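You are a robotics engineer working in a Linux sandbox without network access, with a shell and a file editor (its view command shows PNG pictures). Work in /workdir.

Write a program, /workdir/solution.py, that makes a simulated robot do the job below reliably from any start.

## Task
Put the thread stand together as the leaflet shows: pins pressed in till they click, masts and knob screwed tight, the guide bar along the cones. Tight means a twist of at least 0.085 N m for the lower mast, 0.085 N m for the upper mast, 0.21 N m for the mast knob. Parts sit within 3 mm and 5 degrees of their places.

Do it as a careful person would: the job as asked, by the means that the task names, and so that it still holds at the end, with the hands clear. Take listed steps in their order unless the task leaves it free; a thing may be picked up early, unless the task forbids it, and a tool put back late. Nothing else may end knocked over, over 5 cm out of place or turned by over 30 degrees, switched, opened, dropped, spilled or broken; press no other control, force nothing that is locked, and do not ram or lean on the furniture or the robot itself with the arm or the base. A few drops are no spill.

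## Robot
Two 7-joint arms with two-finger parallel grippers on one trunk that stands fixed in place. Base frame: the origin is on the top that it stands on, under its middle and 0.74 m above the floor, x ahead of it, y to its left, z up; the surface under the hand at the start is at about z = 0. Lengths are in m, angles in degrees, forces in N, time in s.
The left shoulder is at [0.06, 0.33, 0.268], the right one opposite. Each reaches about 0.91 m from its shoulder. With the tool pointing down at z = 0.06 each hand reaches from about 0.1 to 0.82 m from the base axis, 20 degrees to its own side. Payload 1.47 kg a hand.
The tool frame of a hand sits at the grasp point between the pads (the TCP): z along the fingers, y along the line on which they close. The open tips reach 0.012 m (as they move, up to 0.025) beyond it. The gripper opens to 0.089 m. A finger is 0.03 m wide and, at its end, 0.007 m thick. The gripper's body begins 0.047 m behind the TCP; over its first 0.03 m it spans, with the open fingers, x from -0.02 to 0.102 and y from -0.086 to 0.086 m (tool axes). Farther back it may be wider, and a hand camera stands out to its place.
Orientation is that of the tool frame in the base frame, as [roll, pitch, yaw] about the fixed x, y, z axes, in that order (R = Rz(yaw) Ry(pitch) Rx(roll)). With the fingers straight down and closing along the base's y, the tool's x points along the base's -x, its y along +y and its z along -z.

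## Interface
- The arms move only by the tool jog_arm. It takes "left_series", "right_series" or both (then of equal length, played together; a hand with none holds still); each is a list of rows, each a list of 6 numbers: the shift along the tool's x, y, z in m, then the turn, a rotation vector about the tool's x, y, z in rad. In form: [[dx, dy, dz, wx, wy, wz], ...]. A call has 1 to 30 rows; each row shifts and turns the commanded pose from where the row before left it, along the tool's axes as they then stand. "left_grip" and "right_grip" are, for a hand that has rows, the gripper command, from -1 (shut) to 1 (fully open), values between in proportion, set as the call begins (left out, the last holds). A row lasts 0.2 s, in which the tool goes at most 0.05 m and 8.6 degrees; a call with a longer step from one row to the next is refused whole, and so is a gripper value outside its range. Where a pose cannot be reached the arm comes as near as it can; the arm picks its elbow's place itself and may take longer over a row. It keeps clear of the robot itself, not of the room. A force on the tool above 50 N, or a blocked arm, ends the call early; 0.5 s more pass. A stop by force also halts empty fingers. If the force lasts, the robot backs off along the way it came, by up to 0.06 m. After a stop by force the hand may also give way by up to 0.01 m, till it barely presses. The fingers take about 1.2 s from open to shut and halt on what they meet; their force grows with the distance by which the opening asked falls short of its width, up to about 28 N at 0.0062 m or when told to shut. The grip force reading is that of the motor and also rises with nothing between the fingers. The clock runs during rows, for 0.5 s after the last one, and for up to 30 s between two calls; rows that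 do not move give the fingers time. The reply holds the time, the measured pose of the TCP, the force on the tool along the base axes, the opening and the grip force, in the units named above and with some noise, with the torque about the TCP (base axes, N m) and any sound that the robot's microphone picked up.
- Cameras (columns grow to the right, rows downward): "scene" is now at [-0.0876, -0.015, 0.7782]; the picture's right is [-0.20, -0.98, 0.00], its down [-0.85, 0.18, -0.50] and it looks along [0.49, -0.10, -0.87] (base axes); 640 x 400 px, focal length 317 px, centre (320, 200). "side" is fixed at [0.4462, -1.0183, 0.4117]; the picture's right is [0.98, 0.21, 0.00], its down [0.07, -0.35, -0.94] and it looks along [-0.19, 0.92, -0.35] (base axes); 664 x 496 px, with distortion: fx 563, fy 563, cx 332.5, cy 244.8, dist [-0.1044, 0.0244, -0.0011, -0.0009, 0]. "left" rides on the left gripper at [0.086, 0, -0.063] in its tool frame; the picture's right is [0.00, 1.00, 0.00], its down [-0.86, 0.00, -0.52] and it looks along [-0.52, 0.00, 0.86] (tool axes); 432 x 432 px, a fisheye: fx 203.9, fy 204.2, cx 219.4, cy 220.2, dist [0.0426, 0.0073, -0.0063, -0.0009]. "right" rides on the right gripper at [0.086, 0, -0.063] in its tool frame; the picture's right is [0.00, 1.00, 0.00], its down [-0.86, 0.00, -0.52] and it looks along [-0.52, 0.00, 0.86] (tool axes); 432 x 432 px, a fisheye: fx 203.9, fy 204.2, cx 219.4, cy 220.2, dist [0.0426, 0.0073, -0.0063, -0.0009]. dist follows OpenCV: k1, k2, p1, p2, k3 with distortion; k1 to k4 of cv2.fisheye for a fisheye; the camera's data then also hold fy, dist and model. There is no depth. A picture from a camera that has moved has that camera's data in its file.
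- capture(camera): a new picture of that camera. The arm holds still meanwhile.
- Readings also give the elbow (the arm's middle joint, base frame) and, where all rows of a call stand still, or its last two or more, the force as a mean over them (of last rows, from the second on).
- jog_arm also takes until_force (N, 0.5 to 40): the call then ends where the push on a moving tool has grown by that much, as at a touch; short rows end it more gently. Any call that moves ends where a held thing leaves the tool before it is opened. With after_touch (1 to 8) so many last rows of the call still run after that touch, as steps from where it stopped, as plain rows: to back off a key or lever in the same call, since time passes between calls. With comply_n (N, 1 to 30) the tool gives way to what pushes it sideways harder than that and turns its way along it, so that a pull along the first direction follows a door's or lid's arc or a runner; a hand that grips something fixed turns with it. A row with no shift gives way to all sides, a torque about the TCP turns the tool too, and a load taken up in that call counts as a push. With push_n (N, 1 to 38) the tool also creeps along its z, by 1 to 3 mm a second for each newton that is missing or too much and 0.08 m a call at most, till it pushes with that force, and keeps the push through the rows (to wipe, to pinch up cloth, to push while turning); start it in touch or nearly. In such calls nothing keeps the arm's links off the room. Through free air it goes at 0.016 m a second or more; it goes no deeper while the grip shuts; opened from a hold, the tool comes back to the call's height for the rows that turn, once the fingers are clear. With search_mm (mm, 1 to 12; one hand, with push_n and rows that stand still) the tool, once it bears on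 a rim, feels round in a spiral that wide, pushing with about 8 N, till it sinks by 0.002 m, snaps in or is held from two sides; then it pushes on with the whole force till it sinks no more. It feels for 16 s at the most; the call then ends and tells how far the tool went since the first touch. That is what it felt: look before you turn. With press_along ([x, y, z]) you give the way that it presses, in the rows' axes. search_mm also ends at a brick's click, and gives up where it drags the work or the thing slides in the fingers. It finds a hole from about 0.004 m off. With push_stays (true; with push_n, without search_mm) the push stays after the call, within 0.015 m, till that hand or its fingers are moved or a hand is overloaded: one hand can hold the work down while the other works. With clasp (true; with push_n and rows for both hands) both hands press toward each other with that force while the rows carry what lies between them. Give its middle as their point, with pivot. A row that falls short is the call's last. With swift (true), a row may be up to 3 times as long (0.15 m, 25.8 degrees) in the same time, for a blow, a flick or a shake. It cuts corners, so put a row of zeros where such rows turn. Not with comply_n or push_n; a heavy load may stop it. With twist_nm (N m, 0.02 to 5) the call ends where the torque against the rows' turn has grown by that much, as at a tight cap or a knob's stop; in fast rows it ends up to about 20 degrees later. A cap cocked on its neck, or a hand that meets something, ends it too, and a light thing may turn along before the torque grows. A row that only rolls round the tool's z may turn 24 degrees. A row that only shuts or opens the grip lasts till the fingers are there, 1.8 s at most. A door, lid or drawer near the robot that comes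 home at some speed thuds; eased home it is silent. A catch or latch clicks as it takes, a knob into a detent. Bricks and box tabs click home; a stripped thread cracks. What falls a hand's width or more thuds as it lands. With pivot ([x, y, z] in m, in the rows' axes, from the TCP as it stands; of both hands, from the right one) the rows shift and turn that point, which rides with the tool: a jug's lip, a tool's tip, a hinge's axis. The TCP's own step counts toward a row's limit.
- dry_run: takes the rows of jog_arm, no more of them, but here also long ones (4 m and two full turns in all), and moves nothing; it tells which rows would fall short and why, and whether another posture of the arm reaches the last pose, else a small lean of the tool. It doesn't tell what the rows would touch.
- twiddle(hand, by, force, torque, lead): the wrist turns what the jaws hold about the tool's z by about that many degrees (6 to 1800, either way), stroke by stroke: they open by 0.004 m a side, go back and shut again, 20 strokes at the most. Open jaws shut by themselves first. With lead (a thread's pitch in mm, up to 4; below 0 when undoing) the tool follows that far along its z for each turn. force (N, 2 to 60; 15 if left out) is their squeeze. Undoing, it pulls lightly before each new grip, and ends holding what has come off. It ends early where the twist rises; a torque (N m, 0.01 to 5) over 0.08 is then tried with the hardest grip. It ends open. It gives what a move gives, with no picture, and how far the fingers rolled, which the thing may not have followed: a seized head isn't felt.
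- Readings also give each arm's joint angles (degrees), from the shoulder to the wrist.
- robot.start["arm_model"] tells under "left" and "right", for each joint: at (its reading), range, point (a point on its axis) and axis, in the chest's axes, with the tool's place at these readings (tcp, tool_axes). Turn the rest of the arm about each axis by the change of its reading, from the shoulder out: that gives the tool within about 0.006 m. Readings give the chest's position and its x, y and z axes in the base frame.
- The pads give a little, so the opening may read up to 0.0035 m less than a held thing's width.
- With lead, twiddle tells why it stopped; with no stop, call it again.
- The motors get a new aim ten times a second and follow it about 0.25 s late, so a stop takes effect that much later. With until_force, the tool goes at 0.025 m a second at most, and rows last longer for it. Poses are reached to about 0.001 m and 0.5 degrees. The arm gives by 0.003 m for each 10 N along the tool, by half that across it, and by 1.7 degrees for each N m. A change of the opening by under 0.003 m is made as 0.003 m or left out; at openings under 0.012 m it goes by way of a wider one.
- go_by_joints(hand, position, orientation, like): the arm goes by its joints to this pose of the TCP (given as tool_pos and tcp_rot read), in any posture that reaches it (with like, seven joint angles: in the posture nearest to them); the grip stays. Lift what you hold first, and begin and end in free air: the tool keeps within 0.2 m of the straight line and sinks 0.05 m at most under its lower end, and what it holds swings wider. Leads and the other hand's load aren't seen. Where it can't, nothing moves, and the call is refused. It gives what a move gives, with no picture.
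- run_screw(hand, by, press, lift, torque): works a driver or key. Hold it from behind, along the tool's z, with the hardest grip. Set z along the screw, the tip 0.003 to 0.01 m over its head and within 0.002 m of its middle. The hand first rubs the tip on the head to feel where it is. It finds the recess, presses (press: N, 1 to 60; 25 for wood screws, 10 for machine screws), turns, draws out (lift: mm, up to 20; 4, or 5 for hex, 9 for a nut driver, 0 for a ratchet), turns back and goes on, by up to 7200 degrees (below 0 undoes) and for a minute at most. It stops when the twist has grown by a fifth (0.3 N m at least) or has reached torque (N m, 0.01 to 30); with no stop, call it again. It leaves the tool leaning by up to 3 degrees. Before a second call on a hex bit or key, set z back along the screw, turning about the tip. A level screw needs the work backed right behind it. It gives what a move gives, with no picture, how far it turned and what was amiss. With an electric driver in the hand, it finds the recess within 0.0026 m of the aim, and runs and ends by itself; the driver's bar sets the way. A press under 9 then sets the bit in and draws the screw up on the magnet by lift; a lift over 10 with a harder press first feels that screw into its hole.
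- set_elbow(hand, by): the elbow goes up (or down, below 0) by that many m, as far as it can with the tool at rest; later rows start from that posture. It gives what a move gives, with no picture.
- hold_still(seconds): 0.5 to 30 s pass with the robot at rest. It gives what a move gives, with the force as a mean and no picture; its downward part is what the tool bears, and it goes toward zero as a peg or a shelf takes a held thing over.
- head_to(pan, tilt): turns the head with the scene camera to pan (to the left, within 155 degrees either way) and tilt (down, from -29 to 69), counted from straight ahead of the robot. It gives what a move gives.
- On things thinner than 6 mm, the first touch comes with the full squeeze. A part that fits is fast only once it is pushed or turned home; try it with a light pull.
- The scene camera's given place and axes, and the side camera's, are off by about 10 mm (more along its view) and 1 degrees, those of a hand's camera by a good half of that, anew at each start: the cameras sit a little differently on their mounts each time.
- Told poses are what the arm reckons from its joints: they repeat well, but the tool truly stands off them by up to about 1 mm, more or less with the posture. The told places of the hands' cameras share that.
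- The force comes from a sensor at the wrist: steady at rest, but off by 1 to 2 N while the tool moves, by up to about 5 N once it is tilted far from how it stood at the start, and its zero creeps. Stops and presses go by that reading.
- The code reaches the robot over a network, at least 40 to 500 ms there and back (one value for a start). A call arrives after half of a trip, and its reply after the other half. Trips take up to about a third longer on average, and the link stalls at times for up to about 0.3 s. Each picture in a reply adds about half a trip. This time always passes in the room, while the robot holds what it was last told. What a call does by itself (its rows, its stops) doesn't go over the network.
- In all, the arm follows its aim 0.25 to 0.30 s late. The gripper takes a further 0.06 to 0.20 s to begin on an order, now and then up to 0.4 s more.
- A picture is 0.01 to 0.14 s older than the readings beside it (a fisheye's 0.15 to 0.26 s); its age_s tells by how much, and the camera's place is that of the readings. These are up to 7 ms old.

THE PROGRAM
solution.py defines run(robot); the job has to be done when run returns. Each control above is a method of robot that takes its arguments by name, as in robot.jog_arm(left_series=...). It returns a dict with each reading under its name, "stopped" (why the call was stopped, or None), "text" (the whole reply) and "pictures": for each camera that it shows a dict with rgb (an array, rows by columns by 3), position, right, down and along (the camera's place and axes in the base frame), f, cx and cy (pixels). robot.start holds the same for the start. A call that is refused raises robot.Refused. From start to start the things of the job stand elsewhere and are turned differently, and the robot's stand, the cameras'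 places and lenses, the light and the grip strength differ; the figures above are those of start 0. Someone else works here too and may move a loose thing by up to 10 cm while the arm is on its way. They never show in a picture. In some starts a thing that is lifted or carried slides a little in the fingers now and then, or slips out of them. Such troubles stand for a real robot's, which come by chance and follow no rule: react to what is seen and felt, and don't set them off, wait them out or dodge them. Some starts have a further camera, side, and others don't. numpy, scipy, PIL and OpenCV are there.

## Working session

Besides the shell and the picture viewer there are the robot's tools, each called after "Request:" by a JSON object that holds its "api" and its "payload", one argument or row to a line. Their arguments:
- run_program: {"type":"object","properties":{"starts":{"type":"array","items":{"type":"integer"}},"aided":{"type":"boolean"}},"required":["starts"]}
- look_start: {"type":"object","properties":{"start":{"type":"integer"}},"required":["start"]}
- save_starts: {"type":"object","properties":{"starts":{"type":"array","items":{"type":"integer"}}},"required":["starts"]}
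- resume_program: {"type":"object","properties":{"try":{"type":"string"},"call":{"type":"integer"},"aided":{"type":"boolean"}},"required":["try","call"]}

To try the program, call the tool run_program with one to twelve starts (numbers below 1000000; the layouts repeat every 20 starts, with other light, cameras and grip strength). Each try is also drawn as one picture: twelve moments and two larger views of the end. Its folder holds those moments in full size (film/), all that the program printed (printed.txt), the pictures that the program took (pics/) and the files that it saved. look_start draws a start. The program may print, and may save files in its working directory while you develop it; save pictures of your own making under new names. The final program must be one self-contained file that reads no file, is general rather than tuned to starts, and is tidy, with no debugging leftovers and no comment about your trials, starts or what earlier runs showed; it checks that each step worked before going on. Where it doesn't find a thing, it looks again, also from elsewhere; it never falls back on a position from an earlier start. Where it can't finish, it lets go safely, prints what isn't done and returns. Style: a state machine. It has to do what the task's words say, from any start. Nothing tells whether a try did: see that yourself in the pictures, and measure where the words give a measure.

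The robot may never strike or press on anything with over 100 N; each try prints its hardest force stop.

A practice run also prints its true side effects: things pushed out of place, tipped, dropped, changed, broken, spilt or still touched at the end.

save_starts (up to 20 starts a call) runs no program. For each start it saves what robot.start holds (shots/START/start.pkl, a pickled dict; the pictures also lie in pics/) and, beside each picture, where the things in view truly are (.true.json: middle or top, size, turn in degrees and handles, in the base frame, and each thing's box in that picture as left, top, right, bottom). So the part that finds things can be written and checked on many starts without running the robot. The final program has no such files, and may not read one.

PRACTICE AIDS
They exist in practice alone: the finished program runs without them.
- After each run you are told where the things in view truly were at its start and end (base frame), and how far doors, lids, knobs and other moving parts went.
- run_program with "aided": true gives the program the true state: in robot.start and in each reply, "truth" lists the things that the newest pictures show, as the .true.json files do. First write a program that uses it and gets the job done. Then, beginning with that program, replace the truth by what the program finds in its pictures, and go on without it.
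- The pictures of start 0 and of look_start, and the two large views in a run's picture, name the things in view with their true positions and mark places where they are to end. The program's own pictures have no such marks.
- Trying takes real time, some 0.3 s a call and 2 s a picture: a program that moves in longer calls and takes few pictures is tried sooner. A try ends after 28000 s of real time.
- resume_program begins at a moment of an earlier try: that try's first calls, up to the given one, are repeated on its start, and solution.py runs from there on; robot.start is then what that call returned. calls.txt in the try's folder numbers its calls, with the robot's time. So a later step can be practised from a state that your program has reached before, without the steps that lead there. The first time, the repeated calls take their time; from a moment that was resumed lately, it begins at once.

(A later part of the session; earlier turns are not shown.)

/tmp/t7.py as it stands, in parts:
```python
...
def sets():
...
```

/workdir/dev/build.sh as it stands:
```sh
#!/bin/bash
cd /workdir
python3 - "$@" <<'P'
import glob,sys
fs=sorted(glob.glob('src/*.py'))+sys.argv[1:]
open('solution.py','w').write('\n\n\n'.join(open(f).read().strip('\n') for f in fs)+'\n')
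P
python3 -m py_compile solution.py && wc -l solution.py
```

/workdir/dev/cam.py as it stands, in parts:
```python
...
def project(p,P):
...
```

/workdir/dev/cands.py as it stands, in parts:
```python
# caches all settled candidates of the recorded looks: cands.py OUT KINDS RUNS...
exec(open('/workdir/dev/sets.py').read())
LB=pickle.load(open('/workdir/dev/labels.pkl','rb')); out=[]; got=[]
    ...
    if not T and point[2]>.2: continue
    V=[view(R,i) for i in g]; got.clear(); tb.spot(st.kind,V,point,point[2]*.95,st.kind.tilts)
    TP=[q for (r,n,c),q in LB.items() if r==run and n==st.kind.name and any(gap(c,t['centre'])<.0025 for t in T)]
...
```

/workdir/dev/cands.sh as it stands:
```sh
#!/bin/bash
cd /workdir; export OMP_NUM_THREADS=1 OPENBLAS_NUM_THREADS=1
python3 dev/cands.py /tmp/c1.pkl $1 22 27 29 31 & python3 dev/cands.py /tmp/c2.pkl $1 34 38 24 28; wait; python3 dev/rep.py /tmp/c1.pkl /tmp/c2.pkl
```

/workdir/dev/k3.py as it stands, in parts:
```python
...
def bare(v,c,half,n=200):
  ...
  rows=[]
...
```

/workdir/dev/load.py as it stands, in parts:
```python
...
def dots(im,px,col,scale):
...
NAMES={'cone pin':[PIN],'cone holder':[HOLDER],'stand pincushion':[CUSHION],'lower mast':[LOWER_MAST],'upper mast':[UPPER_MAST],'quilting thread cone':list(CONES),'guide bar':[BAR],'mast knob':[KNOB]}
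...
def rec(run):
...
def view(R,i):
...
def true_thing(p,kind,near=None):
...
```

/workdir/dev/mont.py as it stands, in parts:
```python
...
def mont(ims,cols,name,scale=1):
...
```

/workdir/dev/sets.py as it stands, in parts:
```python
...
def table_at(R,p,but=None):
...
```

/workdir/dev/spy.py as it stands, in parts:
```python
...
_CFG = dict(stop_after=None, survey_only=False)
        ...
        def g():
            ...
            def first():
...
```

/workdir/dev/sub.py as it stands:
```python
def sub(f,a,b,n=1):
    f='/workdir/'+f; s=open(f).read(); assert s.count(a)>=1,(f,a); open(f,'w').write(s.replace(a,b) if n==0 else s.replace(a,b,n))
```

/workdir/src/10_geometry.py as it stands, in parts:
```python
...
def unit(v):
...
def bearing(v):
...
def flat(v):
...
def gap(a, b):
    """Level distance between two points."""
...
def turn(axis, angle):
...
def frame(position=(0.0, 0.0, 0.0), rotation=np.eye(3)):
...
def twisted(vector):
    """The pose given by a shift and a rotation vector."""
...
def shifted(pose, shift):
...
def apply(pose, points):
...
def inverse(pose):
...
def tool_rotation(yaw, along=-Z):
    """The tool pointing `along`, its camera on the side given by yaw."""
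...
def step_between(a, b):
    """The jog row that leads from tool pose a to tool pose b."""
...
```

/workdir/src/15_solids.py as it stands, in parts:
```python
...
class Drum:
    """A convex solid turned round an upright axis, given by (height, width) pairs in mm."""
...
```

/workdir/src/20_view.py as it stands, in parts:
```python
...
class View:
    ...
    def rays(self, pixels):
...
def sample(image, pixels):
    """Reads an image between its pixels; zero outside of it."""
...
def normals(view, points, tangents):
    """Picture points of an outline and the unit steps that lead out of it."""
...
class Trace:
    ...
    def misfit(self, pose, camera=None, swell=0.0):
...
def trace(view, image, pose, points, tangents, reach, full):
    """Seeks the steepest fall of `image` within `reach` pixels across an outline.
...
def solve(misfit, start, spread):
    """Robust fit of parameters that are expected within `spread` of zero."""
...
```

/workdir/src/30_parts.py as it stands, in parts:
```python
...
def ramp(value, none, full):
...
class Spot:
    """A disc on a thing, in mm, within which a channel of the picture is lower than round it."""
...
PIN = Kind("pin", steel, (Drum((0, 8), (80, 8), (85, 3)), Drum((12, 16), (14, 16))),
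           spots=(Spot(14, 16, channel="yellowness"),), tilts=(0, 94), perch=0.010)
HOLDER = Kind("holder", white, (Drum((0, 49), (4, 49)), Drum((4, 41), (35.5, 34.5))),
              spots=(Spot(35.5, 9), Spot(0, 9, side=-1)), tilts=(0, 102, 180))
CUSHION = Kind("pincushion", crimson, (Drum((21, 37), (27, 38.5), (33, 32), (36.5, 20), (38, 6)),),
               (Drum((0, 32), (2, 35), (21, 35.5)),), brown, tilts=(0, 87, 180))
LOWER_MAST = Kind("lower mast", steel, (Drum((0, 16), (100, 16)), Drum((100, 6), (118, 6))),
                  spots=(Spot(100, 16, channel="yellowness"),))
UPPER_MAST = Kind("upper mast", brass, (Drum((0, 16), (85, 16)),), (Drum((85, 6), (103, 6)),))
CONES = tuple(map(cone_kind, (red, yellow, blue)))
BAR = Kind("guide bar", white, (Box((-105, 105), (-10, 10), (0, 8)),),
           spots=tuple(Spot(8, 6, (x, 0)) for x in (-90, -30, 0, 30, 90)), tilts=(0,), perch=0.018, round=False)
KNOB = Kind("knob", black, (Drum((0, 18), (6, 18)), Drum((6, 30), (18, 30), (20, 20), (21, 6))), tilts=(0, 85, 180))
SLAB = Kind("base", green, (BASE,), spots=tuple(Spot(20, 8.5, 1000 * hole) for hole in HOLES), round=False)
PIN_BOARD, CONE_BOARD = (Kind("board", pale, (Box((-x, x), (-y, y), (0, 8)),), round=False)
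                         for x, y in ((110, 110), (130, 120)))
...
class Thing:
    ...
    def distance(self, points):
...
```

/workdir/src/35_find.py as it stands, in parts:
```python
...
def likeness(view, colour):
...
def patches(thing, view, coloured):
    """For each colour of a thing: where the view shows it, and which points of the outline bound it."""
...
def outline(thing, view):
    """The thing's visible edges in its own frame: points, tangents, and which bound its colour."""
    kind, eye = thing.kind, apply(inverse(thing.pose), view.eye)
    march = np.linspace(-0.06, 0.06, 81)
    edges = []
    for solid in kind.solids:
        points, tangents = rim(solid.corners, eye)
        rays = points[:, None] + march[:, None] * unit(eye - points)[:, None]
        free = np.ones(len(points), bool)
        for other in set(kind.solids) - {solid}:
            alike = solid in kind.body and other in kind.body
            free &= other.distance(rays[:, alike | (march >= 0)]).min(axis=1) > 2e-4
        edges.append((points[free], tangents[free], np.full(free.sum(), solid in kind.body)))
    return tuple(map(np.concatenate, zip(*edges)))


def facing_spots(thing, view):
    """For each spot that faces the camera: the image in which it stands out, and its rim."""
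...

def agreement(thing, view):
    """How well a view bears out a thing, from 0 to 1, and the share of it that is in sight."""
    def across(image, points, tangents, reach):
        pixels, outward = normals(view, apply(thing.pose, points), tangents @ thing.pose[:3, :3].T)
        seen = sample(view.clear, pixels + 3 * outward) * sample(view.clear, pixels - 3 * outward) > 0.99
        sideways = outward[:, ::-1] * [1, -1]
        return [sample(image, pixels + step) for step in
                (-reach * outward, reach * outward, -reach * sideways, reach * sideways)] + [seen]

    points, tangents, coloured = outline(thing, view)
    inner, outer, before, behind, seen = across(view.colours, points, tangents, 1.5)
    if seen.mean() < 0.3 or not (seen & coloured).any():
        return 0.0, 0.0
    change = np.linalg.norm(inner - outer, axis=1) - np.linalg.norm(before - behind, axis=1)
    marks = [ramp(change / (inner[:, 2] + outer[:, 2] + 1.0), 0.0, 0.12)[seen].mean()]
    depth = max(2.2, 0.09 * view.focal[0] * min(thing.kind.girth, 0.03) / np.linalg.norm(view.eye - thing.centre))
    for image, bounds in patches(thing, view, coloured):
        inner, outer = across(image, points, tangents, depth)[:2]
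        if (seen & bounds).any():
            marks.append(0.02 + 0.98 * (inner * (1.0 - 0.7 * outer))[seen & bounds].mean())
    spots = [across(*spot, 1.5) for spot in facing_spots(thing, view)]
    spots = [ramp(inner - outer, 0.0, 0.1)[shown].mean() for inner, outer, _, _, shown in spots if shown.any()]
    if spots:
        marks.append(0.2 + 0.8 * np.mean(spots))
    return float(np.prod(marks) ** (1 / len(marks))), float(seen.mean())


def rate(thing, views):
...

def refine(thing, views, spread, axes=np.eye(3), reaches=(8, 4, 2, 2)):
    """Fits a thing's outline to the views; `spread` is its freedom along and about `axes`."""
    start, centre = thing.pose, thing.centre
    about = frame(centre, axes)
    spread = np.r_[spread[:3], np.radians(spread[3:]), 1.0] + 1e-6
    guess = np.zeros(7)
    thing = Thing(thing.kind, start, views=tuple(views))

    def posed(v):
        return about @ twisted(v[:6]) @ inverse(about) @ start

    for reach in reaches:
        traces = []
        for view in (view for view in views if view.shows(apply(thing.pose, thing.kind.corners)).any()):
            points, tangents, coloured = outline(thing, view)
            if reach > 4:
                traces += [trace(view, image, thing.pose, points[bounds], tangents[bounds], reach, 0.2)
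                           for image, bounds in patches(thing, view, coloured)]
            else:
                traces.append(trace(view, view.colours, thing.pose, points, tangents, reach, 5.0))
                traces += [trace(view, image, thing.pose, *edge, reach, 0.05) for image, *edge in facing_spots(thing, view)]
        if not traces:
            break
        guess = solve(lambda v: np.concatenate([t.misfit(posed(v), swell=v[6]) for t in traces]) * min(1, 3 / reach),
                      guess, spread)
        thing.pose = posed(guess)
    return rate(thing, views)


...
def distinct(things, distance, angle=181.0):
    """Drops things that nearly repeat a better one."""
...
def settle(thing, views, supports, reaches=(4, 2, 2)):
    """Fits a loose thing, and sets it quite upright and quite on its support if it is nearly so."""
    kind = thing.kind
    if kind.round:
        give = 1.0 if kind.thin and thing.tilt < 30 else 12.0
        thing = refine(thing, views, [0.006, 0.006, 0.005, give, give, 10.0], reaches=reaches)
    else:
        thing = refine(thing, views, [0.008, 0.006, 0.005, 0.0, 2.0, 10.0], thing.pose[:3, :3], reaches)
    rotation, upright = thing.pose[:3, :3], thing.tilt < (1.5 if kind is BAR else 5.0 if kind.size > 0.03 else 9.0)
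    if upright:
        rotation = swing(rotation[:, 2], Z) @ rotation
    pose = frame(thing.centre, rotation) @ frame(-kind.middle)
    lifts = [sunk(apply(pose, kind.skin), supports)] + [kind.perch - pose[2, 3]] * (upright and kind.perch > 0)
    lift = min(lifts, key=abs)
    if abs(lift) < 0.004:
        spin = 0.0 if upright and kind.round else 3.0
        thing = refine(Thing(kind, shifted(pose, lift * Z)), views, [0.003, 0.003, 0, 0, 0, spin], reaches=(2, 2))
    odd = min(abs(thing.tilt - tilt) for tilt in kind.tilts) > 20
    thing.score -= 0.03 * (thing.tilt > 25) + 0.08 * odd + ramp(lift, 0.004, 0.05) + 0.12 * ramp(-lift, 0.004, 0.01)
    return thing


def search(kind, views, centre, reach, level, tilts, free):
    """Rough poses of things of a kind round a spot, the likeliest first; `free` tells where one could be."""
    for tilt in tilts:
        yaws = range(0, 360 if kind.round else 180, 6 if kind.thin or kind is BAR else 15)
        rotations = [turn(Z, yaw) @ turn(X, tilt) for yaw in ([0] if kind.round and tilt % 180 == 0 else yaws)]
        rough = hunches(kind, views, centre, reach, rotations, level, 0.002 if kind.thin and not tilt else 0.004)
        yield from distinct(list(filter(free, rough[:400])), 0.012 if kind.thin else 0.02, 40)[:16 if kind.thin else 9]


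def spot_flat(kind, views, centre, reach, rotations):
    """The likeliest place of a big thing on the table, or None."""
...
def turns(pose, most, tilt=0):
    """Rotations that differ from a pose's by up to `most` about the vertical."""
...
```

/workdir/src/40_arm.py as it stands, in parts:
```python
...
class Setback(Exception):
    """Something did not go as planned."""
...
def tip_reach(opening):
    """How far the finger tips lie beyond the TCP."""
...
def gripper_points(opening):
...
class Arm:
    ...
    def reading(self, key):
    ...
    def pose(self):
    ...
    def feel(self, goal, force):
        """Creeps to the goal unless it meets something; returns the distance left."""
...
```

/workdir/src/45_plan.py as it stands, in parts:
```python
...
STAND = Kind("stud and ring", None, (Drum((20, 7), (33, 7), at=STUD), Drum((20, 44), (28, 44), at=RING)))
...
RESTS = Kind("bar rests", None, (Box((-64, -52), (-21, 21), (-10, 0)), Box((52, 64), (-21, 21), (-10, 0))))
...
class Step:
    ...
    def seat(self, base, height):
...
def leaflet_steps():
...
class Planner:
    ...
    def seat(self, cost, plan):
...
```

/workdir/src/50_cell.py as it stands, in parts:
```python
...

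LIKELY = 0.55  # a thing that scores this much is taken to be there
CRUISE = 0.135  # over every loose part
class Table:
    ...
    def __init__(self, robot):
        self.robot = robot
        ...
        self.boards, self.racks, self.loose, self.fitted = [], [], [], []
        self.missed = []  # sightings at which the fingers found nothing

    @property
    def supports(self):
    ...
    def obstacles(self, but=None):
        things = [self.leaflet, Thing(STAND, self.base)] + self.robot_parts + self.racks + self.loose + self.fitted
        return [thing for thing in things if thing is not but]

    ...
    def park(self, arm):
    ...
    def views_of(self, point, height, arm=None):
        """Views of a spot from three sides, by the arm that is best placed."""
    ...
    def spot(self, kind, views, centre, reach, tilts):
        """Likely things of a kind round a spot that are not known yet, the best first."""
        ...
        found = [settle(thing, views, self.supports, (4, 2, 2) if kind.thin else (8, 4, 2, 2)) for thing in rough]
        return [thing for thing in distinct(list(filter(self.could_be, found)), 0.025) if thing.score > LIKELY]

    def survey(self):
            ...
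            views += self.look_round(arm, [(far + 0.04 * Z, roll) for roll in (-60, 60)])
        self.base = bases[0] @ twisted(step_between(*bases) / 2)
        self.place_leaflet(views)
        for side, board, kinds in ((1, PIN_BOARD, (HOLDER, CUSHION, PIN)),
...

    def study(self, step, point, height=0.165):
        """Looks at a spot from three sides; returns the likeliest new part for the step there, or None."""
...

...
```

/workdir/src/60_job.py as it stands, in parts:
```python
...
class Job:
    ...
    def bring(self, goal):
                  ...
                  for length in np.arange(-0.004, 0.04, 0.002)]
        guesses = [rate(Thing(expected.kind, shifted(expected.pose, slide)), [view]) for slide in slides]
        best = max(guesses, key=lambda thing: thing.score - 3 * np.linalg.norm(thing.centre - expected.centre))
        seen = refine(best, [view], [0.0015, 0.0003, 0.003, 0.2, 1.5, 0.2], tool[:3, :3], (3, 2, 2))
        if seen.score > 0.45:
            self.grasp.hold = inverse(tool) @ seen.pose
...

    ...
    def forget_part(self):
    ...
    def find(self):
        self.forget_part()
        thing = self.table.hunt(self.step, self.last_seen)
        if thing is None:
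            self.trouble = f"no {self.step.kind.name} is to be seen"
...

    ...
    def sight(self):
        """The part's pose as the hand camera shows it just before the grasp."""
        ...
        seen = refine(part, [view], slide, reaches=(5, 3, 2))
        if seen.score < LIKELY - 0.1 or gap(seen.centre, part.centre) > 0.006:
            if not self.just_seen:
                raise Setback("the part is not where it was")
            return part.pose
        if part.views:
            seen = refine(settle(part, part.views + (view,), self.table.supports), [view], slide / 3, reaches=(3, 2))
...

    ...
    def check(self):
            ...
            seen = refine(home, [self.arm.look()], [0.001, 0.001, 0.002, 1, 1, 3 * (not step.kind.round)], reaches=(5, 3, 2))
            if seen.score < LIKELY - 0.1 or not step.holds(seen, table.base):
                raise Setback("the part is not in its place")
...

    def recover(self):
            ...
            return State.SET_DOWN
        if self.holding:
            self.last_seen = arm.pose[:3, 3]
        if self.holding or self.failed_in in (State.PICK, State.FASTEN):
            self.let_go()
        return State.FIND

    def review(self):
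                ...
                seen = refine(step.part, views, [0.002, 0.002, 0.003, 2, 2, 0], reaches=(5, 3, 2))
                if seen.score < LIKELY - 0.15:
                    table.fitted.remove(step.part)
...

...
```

```bash
cd /workdir && python3 - <<'E'
exec(open('dev/sub.py').read())
s=open('src/35_find.py').read()
a=s.index('def agreement('); b=s.index('def refine(')
s=s[:a]+'''def snugness(thing, view, points, tangents, strength):
    """How exactly the edges follow an outline once that is shifted and swollen a little."""
    edge = trace(view, view.colours, thing.pose, points, tangents, 3, 1e-6)
    offsets, moves, snug = edge.misfit(thing.pose), np.c_[edge.outward, np.ones(len(points))], 1.0
    for _ in range(2):
        pull = moves.T * strength * snug
        move = np.linalg.solve(pull @ moves + 0.075 * len(points) * np.eye(3), pull @ offsets)
        snug = np.exp(-((offsets - moves @ move) / 0.65) ** 2)
    return snug


def agreement(thing, view, strict=False):
    """How well a view bears out a thing, from 0 to about 1, and the share of it that is in sight."""
    def across(image, points, tangents, reach):
        pixels, outward = normals(view, apply(thing.pose, points), tangents @ thing.pose[:3, :3].T)
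        seen = sample(view.clear, pixels + 3 * outward) * sample(view.clear, pixels - 3 * outward) > 0.99
        sideways = outward[:, ::-1] * [1, -1]
        return [sample(image, pixels + step) for step in
                (-reach * outward, reach * outward, -reach * sideways, reach * sideways)] + [seen]

    kind = thing.kind
    points, tangents, coloured = outline(thing, view)
    inner, outer, before, behind, seen = across(view.colours, points, tangents, 1.5)
    if seen.mean() < 0.3 or not (seen & coloured).any():
        return 0.0, 0.0
    change = np.linalg.norm(inner - outer, axis=1) - np.linalg.norm(before - behind, axis=1)
    edges, weight = ramp(change / (inner[:, 2] + outer[:, 2] + 1.0), 0.0, 0.12) * seen, seen * 1.0
    if strict:
        edges *= snugness(thing, view, points, tangents, edges)
    if strict and kind.thin and thing.lying:  # its ends tell a rod from any other straight edge
        flank = (np.abs(tangents[:, 2]) > 0.9) & (np.abs(np.hypot(*points[:, :2].T) - kind.girth / 2) < 0.001)
        weight[flank] /= 4
    marks = [np.average(edges, weights=weight)]
    depth = max(2.2, 0.09 * view.focal[0] * min(kind.girth, 0.03) / np.linalg.norm(view.eye - thing.centre))
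    for image, bounds in patches(thing, view, coloured):
        inner, outer = across(image, points, tangents, depth)[:2]
        if (seen & bounds).any():
            marks.append(0.02 + 0.98 * np.average(inner * (1.0 - 0.7 * outer), weights=weight * bounds))
    spots = [across(*spot, 1.5) for spot in facing_spots(thing, view)]
    spots = [ramp(inner - outer, 0.0, 0.1)[shown].mean() for inner, outer, _, _, shown in spots if shown.any()]
    factor = 0.6 + 0.52 * np.mean(spots) if spots else 1.0
    return float(factor * np.prod(marks) ** (1 / len(marks))), float(seen.mean())


def verdict(thing, views, strict=False):
    """The agreement of several views; near ones count more."""
    scores, shares = np.array([agreement(thing, view, strict) for view in views]).T
    nearness = np.array([1 / np.linalg.norm(view.eye - thing.centre) for view in views])
    return float(np.average(scores, weights=shares * nearness ** 2) if shares.any() else 0.0)


'''+s[b:]
open('src/35_find.py','w').write(s)
sub('src/35_find.py','''    return rate(thing, views)
''','''    thing.score = verdict(thing, views)
    return thing
''')
sub('src/35_find.py','''    thing.score -= 0.03 * (thing.tilt > 25) + 0.08 * odd + ramp(lift, 0.004, 0.05) + 0.12 * ramp(-lift, 0.004, 0.01)
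''','''    doubt = 0.02 * (thing.tilt > 25) + 0.06 * odd + ramp(lift, 0.004, 0.05) + 0.08 * ramp(-lift, 0.004, 0.01)
    thing.score = verdict(thing, views, strict=True) - doubt
''')
sub('src/30_parts.py','Drum((6, 30), (18, 30), (20, 20), (21, 6))), tilts=(0, 85, 180))','Drum((6, 30), (18, 30), (20, 20), (21, 6))),\n            spots=(Spot(0, 6, side=-1),), tilts=(0, 85, 180))')
sub('src/60_job.py','''        guesses = [rate(Thing(expected.kind, shifted(expected.pose, slide)), [view]) for slide in slides]
        best = max(guesses, key=lambda thing: thing.score - 3 * np.linalg.norm(thing.centre - expected.centre))
''','''        guesses = [Thing(expected.kind, shifted(expected.pose, slide)) for slide in slides]
        best = max(guesses, key=lambda thing: verdict(thing, [view]) - 3 * np.linalg.norm(thing.centre - expected.centre))
''')
sub('src/50_cell.py','''        self.missed = []  # sightings at which the fingers found nothing
''','''        self.missed = []  # sightings at which the fingers found nothing
        self.first_views = []  # from before anything was moved
''')
sub('src/50_cell.py','''        return [thing for thing in distinct(list(filter(self.could_be, found)), 0.025) if thing.score > LIKELY]
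''','''        found = list(filter(self.could_be, found))
        for thing in found:
            if kind.thin and thing.lying:  # edges and shadows can look like a fallen rod, but were there before
                before = sorted(self.first_views, key=lambda view: gap(view.eye, thing.centre))[:4]
                thing.score -= max(0.0, verdict(thing, before, strict=True) - 0.25)
        return [thing for thing in distinct(found, 0.025) if thing.score > LIKELY]
''')
sub('src/50_cell.py','''        self.base = bases[0] @ twisted(step_between(*bases) / 2)
''','''        self.base, self.first_views = bases[0] @ twisted(step_between(*bases) / 2), views
''')
sub('src/50_cell.py','LIKELY = 0.55 ','LIKELY = 0.2 ')
sub('dev/sets.py','''    return t
def looks''','''    if 'fv' not in R: R['fv']=[view(R,i) for i in range(min(24,len(R['pics']))) if 'tool' in R['pics'][i] and R['pics'][i]['state']=='survey']
    t.first_views=R['fv']
    return t
def looks''')
E
cat > dev/surv.py <<'E'
# survey evaluation: per kind the true scores and the best false one
exec(open('/workdir/dev/sets.py').read())
for run in sys.argv[1:]:
    R=rec(run.replace('/','_start')); tb=table_at(R,{}); views=tb.first_views; tb.boards=[]
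    TT=list({(t['name'],tuple(t['centre'])):t for p in R['pics'][:20] if p['state']=='survey' for t in p['truth']}.values()); s=run
    for side, board, kinds in ((1, PIN_BOARD, (HOLDER, CUSHION, PIN)),(-1, CONE_BOARD, (*CONES, BAR, UPPER_MAST, KNOB, LOWER_MAST))):
        centre = apply(tb.base, (0.3 * side, -0.03, 0)); nearest = sorted(views, key=lambda view: gap(view.eye, centre))[:7]
        tb.boards += filter(None, [spot_flat(board, nearest, centre, 0.25, turns(tb.base, 10))])
        for kind in kinds:
            found = tb.spot(kind, nearest, centre, 0.3, kind.tilts[:1 if kind.thin else None]); n=3 if kind in (PIN, HOLDER) else 1
            T=[t for t in TT if kind in NAMES.get(t['name'],[])]; s+=' '+kind.name[:4]+':'; o=[]
            for f in found[:n+1]:
                t=min(T,key=lambda t:gap(t['centre'],f.centre)); ok=gap(t['centre'],f.centre)<.005 and abs(t['tilt']-f.tilt)<20
                o.append(('%d' if ok else 'x%d')%(100*f.score))
                if ok: tb.loose.append(f)
            s+=','.join(o)
    print(s,flush=True)
E
export OMP_NUM_THREADS=1; time (python3 dev/surv.py 019/22 019/27 019/29 019/31 015/0 013/13 > /tmp/o1.txt & python3 dev/surv.py 019/34 019/38 019/24 019/28 015/10 014/5 > /tmp/o2.txt; wait); cat /tmp/o1.txt /tmp/o2.txt
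```

```text
019/22 hold:96,88,87 pinc:77 pin:72,54,54 red :86 yell:76 blue:65 guid:x52,x51 uppe:67 knob:67 lowe:64,x24
019/27 hold:86,84,81 pinc:72 pin:64,58,53,x22 red :86,x22 yell:72 blue:52 guid:83,x49 uppe:66 knob:83 lowe:58,x26
019/29 hold:85,81,58 pinc:76 pin:69,65,58 red :87 yell:71 blue:80 guid:80,x52 uppe:78,x26 knob:59,x22 lowe:70,x30
019/31 hold:96,81,78 pinc:80 pin:66,62,58 red :88 yell:84 blue:60 guid:83,x54 uppe:70 knob:78 lowe:65,x20
015/0 hold:94,92,90 pinc:82 pin:63,58,55,x22 red :83 yell:68 blue:54 guid:95,x63 uppe:72 knob:67 lowe:72
019/34 hold:96,88,87 pinc:79 pin:72,67,66,x20 red :86,x21 yell:49 blue:72 guid:89,x57 uppe:52 knob:86 lowe:68,x23
019/38 hold:95,91,88 pinc:76 pin:73,63,60,x20 red :86 yell:66 blue:79,x20 guid:94,x61 uppe:74 knob:69 lowe:70,x31
019/24 hold:97,97,87 pinc:80 pin:67,64,60 red :67 yell:78 blue:78 guid:78,x51 uppe:65 knob:49 lowe:56
019/28 hold:80,76,x22 pinc:67 pin:52,51,x28,x21 red :65 yell:71 blue:63 guid:71,x49 uppe:75,x28 knob:75 lowe:49,x22
015/10 hold:90,89,89 pinc:81 pin:71,62,62 red :96 yell:82 blue:82 guid:88,x54 uppe:75 knob:80,x26 lowe:75,x23Traceback (most recent call last):
  File "/workdir/dev/surv.py", line 4, in <module>
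    R=rec(run.replace('/','_start')); tb=table_at(R,{}); views=tb.first_views; tb.boards=[]
                                         ~~~~~~~~^^^^^^
  File "<string>", line 8, in table_at
KeyError: 'base'
Traceback (most recent call last):
  File "/workdir/dev/surv.py", line 4, in <module>
    R=rec(run.replace('/','_start')); tb=table_at(R,{}); views=tb.first_views; tb.boards=[]
                                         ~~~~~~~~^^^^^^
  File "<string>", line 8, in table_at
KeyError: 'base'

real	4m4.805s
user	7m55.944s
sys	0m1.012s
```

```bash
cd /workdir && cat > /tmp/q.py <<'E'
exec(open('/workdir/dev/k3.py').read().split("if __name")[0])
R=rec('019_start22'); tb=table_at(R,{}); centre = apply(tb.base, (-0.3, -0.03, 0)); V = sorted(tb.first_views, key=lambda view: gap(view.eye, centre))[:7]
t=true_thing(R['pics'][7],BAR); print(t.centre)
for h in search(BAR,V,centre,.3,.018,[0],tb.could_be):
    s=settle(h,V,tb.supports,(8,4,2,2)); print('%.2f'%h.score,1000*(h.centre-t.centre),round(bearing(h.pose[:3,0])),'-> %.2f'%s.score,1000*(s.centre-t.centre),round(bearing(s.pose[:3,0])))
T=[bare(v,t.centre,.14) for v in V]
for v in V: v.rgb=np.dstack([255*likeness(v,white)]*3)
mont(T+[bare(v,t.centre,.14) for v in V],7,'/tmp/a.png')
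E
python3 /tmp/q.py
```

```text
[ 0.3  -0.4   0.02]
0.77 [  3.11 -11.9    0.  ] 96 -> 0.41 [  2.71 -12.54   8.25] 97
0.74 [-0.89 16.1   0.  ] 96 -> 0.43 [-0.66 14.71  7.85] 97
0.54 [-8.89 52.1   0.  ] 102 -> 0.51 [-6.68 60.16  5.71] 97
0.48 [-12.89  84.1    0.  ] 102 -> 0.32 [-11.33  90.04   4.55] 97
0.38 [-20.89 136.1    0.  ] 102 -> 0.13 [-22.24 136.03   1.03] 101
0.37 [251.11 148.1    0.  ] 102 -> 0.37 [259.78 159.19 -13.31] 100
0.37 [239.11 220.1    0.  ] 96 -> 0.20 [244.6  222.71  -7.02] 101
0.37 [243.11 200.1    0.  ] 102 -> 0.37 [253.44 194.72 -10.28] 100
0.33 [ -0.89 -51.9    0.  ] 84 -> 0.52 [  7.47 -57.87   5.96] 97
```

View /tmp/a.png

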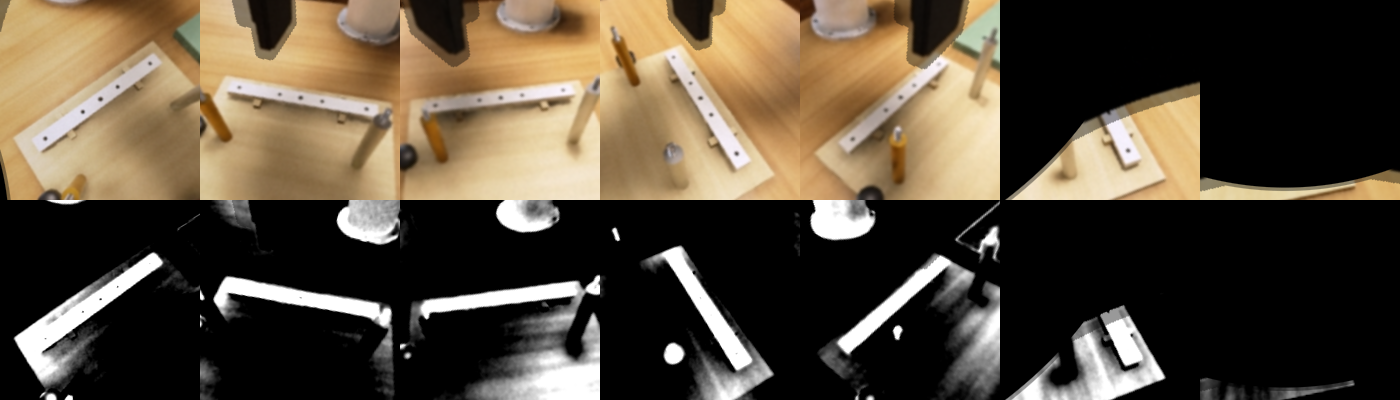

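```bash
cd /workdir && python3 - <<'E'
exec(open('dev/sub.py').read())
sub('src/35_find.py','''def search(kind''','''def lengthwise(thing, views):
    """The best pose of a long thing when it is slid along itself or turned end for end."""
    kind = thing.kind
    along, flips = (Z, (0, 180)) if kind.round else (X, (0,))
    guesses = [Thing(kind, thing.pose @ frame(kind.middle + along * slide, turn(X, flip)) @ frame(-kind.middle))
               for slide, flip in itertools.product(np.linspace(-0.4, 0.4, 25) * kind.size, flips)]
    return max(guesses, key=lambda guess: verdict(guess, views, strict=True))


def search(kind''')
sub('src/50_cell.py','''        found = list(filter(self.could_be, found))
''','''        found += [settle(lengthwise(thing, views), views, self.supports)
                  for thing in distinct(found, 0.01)[:5] if kind is BAR or kind.thin and thing.lying]
        found = list(filter(self.could_be, found))
''')
sub('dev/cands.py',"got.clear(); tb.spot(","got.clear(); F=tb.spot(")
E
cat >> /tmp/q.py <<'E'
R=rec('019_start27'); R=rec('019_start22'); tb=table_at(R,{});V = sorted(tb.first_views, key=lambda view: gap(view.eye, centre))[:7]
for s in tb.spot(BAR,V,centre,.3,[0]): print('S %.2f'%s.score,1000*(s.centre-t.centre))
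E
python3 /tmp/q.py | grep ^S; time dev/cands.sh pin,mast,bar,knob
```

```text
S 0.87 [-1.2   0.58  0.  ]
S 0.55 [-2.86 29.81  6.37]
S 0.52 [  7.47 -57.87   5.96]
S 0.51 [-6.68 60.16  5.71]
S 0.50 [  4.33 -28.87   6.97]
S 0.32 [-11.33  90.04   4.55]
guide bar  lo n4 true 0.80/0.97 false 0.60 margin 0.37 
guide bar  hi n4 true 0.90/0.93 false 0.59 margin 0.35 
knob       lo n14 true 0.34/0.66 false 0.32 margin 0.15 22:61(34,45,6) 31:75(39,38,11)
knob       hi n6 true 0.48/0.70 false 0.29 margin 0.45 
lower mast lo n8 true 0.44/0.61 false 0.33 margin 0.22 
lower mast hi n8 true 0.10/0.57 false 0.37 margin 0.24 34:72(10,0,36)
pin        lo n24 true 0.31/0.49 false 0.52 margin 0.12 29:32(31,31,36) 29:40(51,34,50) 28:30(49,42,51)
pin        hi n23 true 0.44/0.50 false 0.44 margin 0.20 
upper mast lo n5 true 0.68/0.70 false 0.19 margin 0.49 
upper mast hi n5 true 0.58/0.64 false 0.30 margin 0.46 
real	6m31.823s
user	12m22.784s
sys	0m0.850s
```

```bash
cd /workdir && python3 - <<'E'
exec(open('dev/sub.py').read())
sub('src/35_find.py','''        free = np.ones(len(points), bool)
''','''        free, coloured = np.ones(len(points), bool), np.full(len(points), solid in kind.body)
''')
sub('src/35_find.py','''        edges.append((points[free], tangents[free], np.full(free.sum(), solid in kind.body)))
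''','''            if kind.trim_colour:  # the other colour may cover what lies just within the edge
                within = 0.003 * unit(solid.corners.mean(axis=0) - points)
                coloured ^= other.distance(rays[:, march > 0.004] + within[:, None]).min(axis=1) < 0
        edges.append((points[free], tangents[free], coloured[free]))
''')
sub('src/35_find.py','''    if seen.mean() < 0.3 or not (seen & coloured).any():''','''    if seen.mean() < 0.3 or not (kind.trim_colour or (seen & coloured).any()):''')
s=open('src/50_cell.py').read()
a=s.index('    def study(')
s=s[:a]+'''    def study(self, step, point, height):
        """Looks at a spot from three sides; returns the likely new parts for the step there, the best first."""
        views = self.views_of(point, height)
        found = self.spot(step.kind, views, point, height * 0.95, step.kind.tilts) if views else []
        seated = Thing(step.kind, step.seat(self.base, step.rests))
        if views and gap(point, seated.centre) < 0.6 * height:
            seated = refine(seated, views, [0.001, 0.001, 0.003, 0.5, 0.5, 3.0], reaches=(4, 2, 2))
            seated.score = verdict(seated, views, strict=True)
            if seated.score > max([SURE - 0.05] + [thing.score - 0.1 for thing in found]):
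                return [seated]
        return found

    def hunt(self, step, point, height):
        """Looks for a step's part round a point first, then all over the table; returns it, or None."""
        self.suspected = [Thing(step.kind, step.seat(self.base, step.meets))]
        spots = [apply(self.base, (x, y, 0)) for x in (-0.5, -0.25, 0.0, 0.25, 0.5) for y in (-0.15, 0.1)]
        tried, best = [], None
        for spot, height in [(point, height)] + [(spot, HIGH) for spot in sorted(spots, key=lambda p: gap(p, point))]:
            for thing in self.study(step, spot, height)[:2]:
                if any(gap(thing.centre, centre) < 0.03 for centre in tried):
                    continue
                tried.append(thing.centre)
                close = height == CLOSE and gap(thing.centre, spot) < 0.08
                found = [thing] if close else self.study(step, thing.centre, CLOSE)[:1]
                best = max(filter(None, [best, *found]), key=lambda thing: thing.score, default=None)
                if best and best.score > SURE:
                    return best
        return best
'''
open('src/50_cell.py','w').write(s)
sub('src/50_cell.py','''LIKELY = 0.2  # a thing that scores this much is taken to be there
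''','''LIKELY, SURE = 0.33, 0.43  # strict scores at which a thing may be there, and at which the search for it ends
THERE = 0.4  # the plain score that bears out a thing where it is expected
CLOSE, HIGH = 0.165, 0.26  # heights of the tool for a look
''')
sub('src/50_cell.py','''        self.first_views = []''','''        self.suspected = []  # a lost part may have fallen onto its seat
        self.first_views = []''')
sub('src/50_cell.py','''        things = [self.leaflet, Thing(STAND, self.base)] + self.robot_parts + self.racks + self.loose + self.fitted
''','''        things = ([self.leaflet, Thing(STAND, self.base)] + self.robot_parts + self.racks + self.loose + self.fitted
                  + self.suspected)
''')
sub('src/60_job.py','''        thing = self.table.hunt(self.step, self.last_seen)
''','''        thing = self.table.hunt(self.step, self.last_seen, CLOSE if self.part else HIGH)
        self.table.suspected = []
''')
sub('src/60_job.py','''        if self.holding:
            self.last_seen = arm.pose[:3, 3]
''','''        if self.holding:
            self.forget_part()
            self.part, self.last_seen = None, arm.pose[:3, 3]
''')
sub('src/60_job.py','''        if seen.score < LIKELY - 0.1 or gap(seen.centre, part.centre) > 0.006:
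            if not self.just_seen:
                raise Setback("the part is not where it was")
            return part.pose
''','''        if seen.score < THERE or gap(seen.centre, part.centre) > 0.006:
            if self.just_seen and seen.score > THERE / 2:
                return part.pose
            self.table.missed += [part] * self.just_seen
            raise Setback("the part is not where it was")
''')
sub('src/60_job.py','seen.score > 0.45','seen.score > THERE')
sub('src/60_job.py','seen.score < LIKELY - 0.15','seen.score < THERE - 0.05')
sub('src/60_job.py','seen.score < LIKELY - 0.1 or not','seen.score < THERE or not')
E
grep -n "LIKELY" src/*.py; dev/cands.sh cushion; cat > /tmp/q.py <<'E'
exec(open('/workdir/dev/k3.py').read().split("if __name")[0])
import collections
D=collections.defaultdict(list); steps={s.name:s for s in leaflet_steps()}
for run in ['015_start0','015_start10']+['019_start%d'%r for r in (22,27,29,31,34,38,24,28)]:
    R=rec(run)
    for i,p in enumerate(R['pics']):
        if p['state'] in('pick','carry','check'):
            st=steps[p['step']]; k=st.kind; q={'pick':lambda:p['part'],'carry':lambda:p['tool']@p['hold'],'check':lambda:st.seat(p.get('base',R['base']),st.home)}[p['state']]()
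            s=refine(Thing(k,q),[view(R,i)],[.003,.003,.001,0,0,0],reaches=(5,3,2)); D[p['state'],k.name.split()[-1] if 'cone' in k.name else k.name].append(round(100*s.score))
for k in sorted(D): print(k,sorted(D[k])[:9])
R=rec('019_start27'); v=view(R,70); t=true_thing(R['pics'][70],KNOB); im=big(v,2); b=[Thing(RESTS,q) for n,q in R['pics'][70]['loose'] if n=='guide bar'][0]
dots(im,v.project(apply(b.pose,RESTS.corners)),(255,0,0),2); g=R['pics'][70]['tool'].copy(); g[2,3]=.0413; H=gripper_points(.0484); H=apply(g,H); dots(im,v.project(H[H[:,2]<.02]),(0,0,255),2); mont([im[200:700,150:750]],1,'/tmp/a.png')
E
python3 /tmp/q.py
```

```text
src/50_cell.py:3:LIKELY, SURE = 0.33, 0.43  # strict scores at which a thing may be there, and at which the search for it ends
src/50_cell.py:217:        return [thing for thing in distinct(found, 0.025) if thing.score > LIKELY]
pincushion lo n7 true 0.44/0.74 false 0.11 margin 0.31 
pincushion hi n6 true 0.49/0.80 false 0.29 margin 0.62 
('carry', 'cone') [63, 87, 91, 97, 99, 102]
('carry', 'guide bar') [88]
('carry', 'holder') [45, 68, 79, 81, 95, 109]
('carry', 'knob') [67]
('carry', 'lower mast') [0, 59]
('carry', 'pin') [0, 0, 0, 0, 0, 0, 0]
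('carry', 'pincushion') [63, 64, 67, 70]
('carry', 'upper mast') [0]
('check', 'cone') [75, 98, 100, 100, 104]
('check', 'guide bar') [95]
('check', 'holder') [73, 83, 85, 90, 98, 101]
('check', 'knob') [75]
('check', 'lower mast') [61, 67]
('check', 'pincushion') [57, 90]
('check', 'upper mast') [65]
('pick', 'cone') [77, 80, 83, 84, 86, 86, 92, 97, 97]
('pick', 'guide bar') [49, 94, 96, 101, 101, 102, 103, 105, 109]
('pick', 'holder') [4, 9, 10, 10, 72, 75, 80, 82, 83]
('pick', 'knob') [3, 47, 50, 56, 56, 66, 71, 72, 85]
('pick', 'lower mast') [40, 44, 45, 51, 51, 53, 54, 54, 57]
('pick', 'pin') [56, 58, 66, 76, 76, 80, 81, 81, 82]
('pick', 'pincushion') [78, 79, 90, 93, 93, 95, 95, 96, 98]
('pick', 'upper mast') [65, 81, 86, 88, 89, 90, 92, 93]
```

View /tmp/a.png

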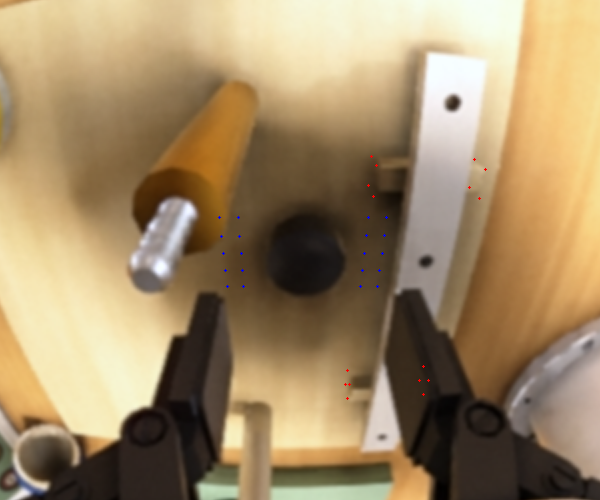

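```bash
cd /workdir && grep "^ 456.2\|^ 452.8    jog" runs/019_start27/log.txt | head -3 | cut -c1-300;  grep -B1 "fingers' way" runs/018_start27/log.txt | grep jog | cut -c1-250; python3 - <<'E'
exec(open('/workdir/dev/sets.py').read())
R=rec('019_start27'); p=R['pics'][70]; g=p['tool'].copy(); g[2,3]=.0413; tb=table_at(R,p)
for t in tb.loose+[Thing(RESTS,x.pose) for x in tb.loose if x.kind is BAR]:
    if gap(t.centre,g[:3,3])<.2: print(t.kind.name,1000*apply(inverse(g),apply(t.pose,t.kind.corners.max(0)*Z)),'%.1f'%(1000*t.distance(apply(g,gripper_points(.0484))).min()))
E
```

```text
 456.2     jog r force=6.0 series=9 -> [258.5, -453.1, 41.3] F [0.1, -0.6, 0.5] w 0.0484 q7 46.0 {'stopped': 'row 9 (right): touch'} 
 456.2   SETBACK something is in the fingers' way
 456.2 skip something is in the fingers' way
 318.3     jog r force=6.0 series=9 -> [258.4, -452.5, 41.4] F [-0.4, 0.0, 1.1] w 0.0484 q7 41.4 {'stopped': 'row 9 (right): touch'} 
 514.3     jog l force=6.0 series=10 -> [315.2, 40.3, 63.2] F [0.1, 0.2, 0.4] w 0.0568 q7 48.2 {'stopped': 'row 5 (left): touch'} 
yellow cone [  66.36 -139.58  -66.54] 71.9
guide bar [-27.89  46.21  15.61] 5.2
upper mast [ 57.18 -24.54 -70.09] 10.8
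lower mast [-113.48  -24.24  -84.19] 74.9
knob [ 0.31 -0.09 12.3 ] 8.9
bar rests [-27.85  46.19  23.61] 8.2
```

```bash
cd /workdir && cat > dev/cfg.py <<'E'
def _script(job, P):
    t = job.table; arm = t.arms[0]; t.park(t.arms[1])
    top = np.array([.281, -.509, .111]); rot = tool_rotation(-30)
    arm.move(frame(top + Z * .15, rot), opening=.02)
    for x, y in ((57, -24), (57, -34), (57, -44), (57, 0), (40, 0), (40, -34), (70, -24), (86, -34), (86, -24), (57, 24), (57, 34), (100, 24), (120, 0), (70, 0), (86, 0)):
        at = lambda z: frame(top - rot @ np.array([x, y, z]) / 1000, rot)
        arm.move(shifted(arm.pose, Z * max(0.001, at(30)[2, 3] - arm.pose[2, 3])), at(30), at(-45), rest=2)
        left = arm.feel(at(-74), 1.5); print(x, y, 'z %.1f' % (-74 + left * 1000), arm.reading('force'))
    print([x for x in job.robot.capture(camera='scene')['truth'] if x['name'] == 'upper mast'])
_CFG.update(script=_script)
E
dev/build.sh dev/spy.py
```

```text
1941 solution.py
```

Request:
{"api": "run_program", "payload": {
  "starts": [27],
  "aided": true
}}

```text
start 27: the program ran to its end; ended at 73 s after 35 calls; force stops 0; side effects: none; picture: runs/020_start27/film.png
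truly, at the start (base frame, m): thread stand base middle [0.271, -0.134, 0.017], turned -91.0 degrees; cone holder middle [0.123, 0.245, 0.018], turned -77.0 degrees; quilting thread cone middle [0.463, -0.429, 0.05], turned 124.0 degrees; cone holder middle [0.323, 0.212, 0.026], turned -176.0 degrees; quilting thread cone middle [0.396, -0.521, 0.058], turned 148.0 degrees; cone holder middle [0.246, 0.045, 0.026], turned 1.0 degrees; quilting thread cone middle [0.452, -0.246, 0.022], turned 176.0 degrees; stand pincushion middle [0.312, 0.039, 0.027], turned -82.0 degrees; guide bar middle [0.213, -0.423, 0.022], turned -91.0 degrees; cone pin middle [0.372, 0.199, 0.053], turned -91.0 degrees; cone pin middle [0.371, 0.134, 0.053], turned -91.0 degrees; cone pin middle [0.37, 0.069, 0.053], turned -91.0 degrees; lower mast middle [0.284, -0.339, 0.067], turned -91.0 degrees; upper mast middle [0.281, -0.509, 0.06], turned -91.0 degrees; mast knob middle [0.258, -0.453, 0.019], turned -77.0 degrees; thread stand leaflet middle [0.583, -0.157, 0.133], turned -91.0 degrees
truly, at the end (base frame, m): thread stand base middle [0.271, -0.134, 0.017], turned -91.0 degrees; cone holder middle [0.123, 0.245, 0.018], turned -77.0 degrees; quilting thread cone middle [0.463, -0.429, 0.05], turned 124.0 degrees; cone holder middle [0.323, 0.212, 0.026], turned -176.0 degrees; quilting thread cone middle [0.396, -0.521, 0.058], turned 148.0 degrees; cone holder middle [0.246, 0.045, 0.026], turned 1.0 degrees; quilting thread cone middle [0.452, -0.246, 0.022], turned 176.0 degrees; stand pincushion middle [0.312, 0.039, 0.027], turned -82.0 degrees; guide bar middle [0.214, -0.422, 0.022], turned -92.0 degrees; cone pin middle [0.372, 0.199, 0.053], turned -91.0 degrees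; cone pin middle [0.371, 0.134, 0.053], turned -91.0 degrees; cone pin middle [0.37, 0.069, 0.053], turned -91.0 degrees; lower mast middle [0.284, -0.339, 0.067], turned -91.0 degrees; upper mast middle [0.281, -0.509, 0.06], turned -91.0 degrees; mast knob middle [0.259, -0.453, 0.019], turned -76.0 degrees; cone board middle [0.301, -0.425, 0.011], turned -91.0 degrees
57 -24 z -59.6 [0.4, 0.0, -0.2]
57 -34 z -59.8 [0.4, -0.1, 1.0]
57 -44 z -59.6 [0.4, 0.1, 0.9]
57 0 z -51.1 [0.7, 0.2, 0.2]
40 0 z -68.8 [-0.1, -0.1, -0.3]
40 -34 z -68.2 [0.2, -0.4, 1.1]
70 -24 z -59.7 [0.2, 0.2, 1.0]
86 -34 z -59.7 [0.7, 0.2, 0.6]
86 -24 z -59.7 [0.6, -0.3, 0.1]
57 24 z -56.7 [0.3, 0.0, 0.8]
57 34 z -56.6 [0.2, 0.2, 1.0]
100 24 z -59.6 [0.0, 0.0, 0.9]
120 0 z -60.7 [0.4, -0.6, -0.3]
70 0 z -59.8 [0.1, -0.5, 1.0]
86 0 z -59.9 [0.4, -0.1, -0.1]
[{'name': 'upper mast', 'centre': [0.281, -0.509, 0.06], 'size': [0.016, 0.016, 0.103], 'yaw': -91.0, 'tilt': 0, 'foot_top_z': [0.008, 0.111]}]
sim 73 real 99 cpu 0
```

```bash
cd /workdir && sed -i 's/tool_rotation(-30)/tool_rotation(75)/; s/at(-74)/at(-76)/; s/-74 + left/-76 + left/; s/, arm.reading(.force.))/, end="; ")/' dev/cfg.py && dev/build.sh dev/spy.py
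```

```text
1941 solution.py
```

Request:
{"api": "run_program", "payload": {
  "starts": [27],
  "aided": true
}}

```text
start 27: the program ran to its end; ended at 84 s after 35 calls; force stops 0; side effects: stand upper is still touched; picture: runs/021_start27/film.png
truly, at the start (base frame, m): thread stand base middle [0.271, -0.134, 0.017], turned -91.0 degrees; cone holder middle [0.123, 0.245, 0.018], turned -77.0 degrees; quilting thread cone middle [0.463, -0.429, 0.05], turned 124.0 degrees; cone holder middle [0.323, 0.212, 0.026], turned -176.0 degrees; quilting thread cone middle [0.396, -0.521, 0.058], turned 148.0 degrees; cone holder middle [0.246, 0.045, 0.026], turned 1.0 degrees; quilting thread cone middle [0.452, -0.246, 0.022], turned 176.0 degrees; stand pincushion middle [0.312, 0.039, 0.027], turned -82.0 degrees; guide bar middle [0.213, -0.423, 0.022], turned -91.0 degrees; cone pin middle [0.372, 0.199, 0.053], turned -91.0 degrees; cone pin middle [0.371, 0.134, 0.053], turned -91.0 degrees; cone pin middle [0.37, 0.069, 0.053], turned -91.0 degrees; lower mast middle [0.284, -0.339, 0.067], turned -91.0 degrees; upper mast middle [0.281, -0.509, 0.06], turned -91.0 degrees; mast knob middle [0.258, -0.453, 0.019], turned -77.0 degrees; thread stand leaflet middle [0.583, -0.157, 0.133], turned -91.0 degrees
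truly, at the end (base frame, m): thread stand base middle [0.271, -0.134, 0.017], turned -91.0 degrees; cone holder middle [0.123, 0.245, 0.018], turned -77.0 degrees; quilting thread cone middle [0.463, -0.429, 0.05], turned 124.0 degrees; cone holder middle [0.323, 0.212, 0.026], turned -176.0 degrees; quilting thread cone middle [0.396, -0.521, 0.058], turned 148.0 degrees; cone holder middle [0.246, 0.045, 0.026], turned 1.0 degrees; quilting thread cone middle [0.452, -0.246, 0.022], turned 176.0 degrees; stand pincushion middle [0.312, 0.039, 0.027], turned -82.0 degrees; guide bar middle [0.213, -0.423, 0.022], turned -91.0 degrees; cone pin middle [0.372, 0.199, 0.053], turned -91.0 degrees; cone pin middle [0.371, 0.134, 0.053], turned -91.0 degrees; cone pin middle [0.37, 0.069, 0.053], turned -91.0 degrees; lower mast middle [0.284, -0.339, 0.067], turned -91.0 degrees; upper mast middle [0.281, -0.509, 0.06], turned -91.0 degrees; mast knob middle [0.258, -0.453, 0.019], turned -77.0 degrees; cone board middle [0.301, -0.425, 0.011], turned -91.0 degrees
57 -24 z -75.4; 57 -34 z -75.4; 57 -44 z -75.4; 57 0 z -75.5; 40 0 z -75.1; 40 -34 z -75.5; 70 -24 z -75.8; 86 -34 z -75.6; 86 -24 z -75.3; 57 24 z -75.2; 57 34 z -75.7; 100 24 z -74.8; 120 0 z -75.7; 70 0 z -75.8; 86 0 z -70.4; [{'name': 'upper mast', 'centre': [0.281, -0.509, 0.06], 'size': [0.016, 0.016, 0.103], 'yaw': -91.0, 'tilt': 0, 'foot_top_z': [0.008, 0.111]}]
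sim 84 real 93 cpu 0
```

```bash
cd /workdir && cat > dev/cfg.py <<'E'
def _script(job, P):
    t = job.table; arm = t.arms[0]; t.park(t.arms[1])
    rot = tool_rotation(89); w = .048
    for top, deep, ds in ((np.array([.346, -.135, .020]), 19, (6, 8, 10, 12, 14, 17)), (np.array([.370, .069, .095]), 66, (12, 16, 20, 25, 30, 36, 42, 48))):
        s = -1 if deep < 20 else 1
        arm.move(shifted(arm.pose, .12 * Z) if s > 0 else arm.pose, frame(flat(top) + Z * .16, rot), opening=w, rest=5)
        for d in ds:
            at = lambda z: frame(top - rot @ np.array([0, s * (arm.opening / 2 + d / 1000), tip_reach(arm.opening) - z / 1000]), rot)
            arm.move(shifted(arm.pose, Z * max(0.001, at(-6)[2, 3] - arm.pose[2, 3])), at(-6), rest=2)
            left = arm.feel(at(deep), 1.5); print(d, 'up %.1f' % (deep - left * 1000), end='; ')
        print()
_CFG.update(script=_script)
E
dev/build.sh dev/spy.py
```

```text
1941 solution.py
```

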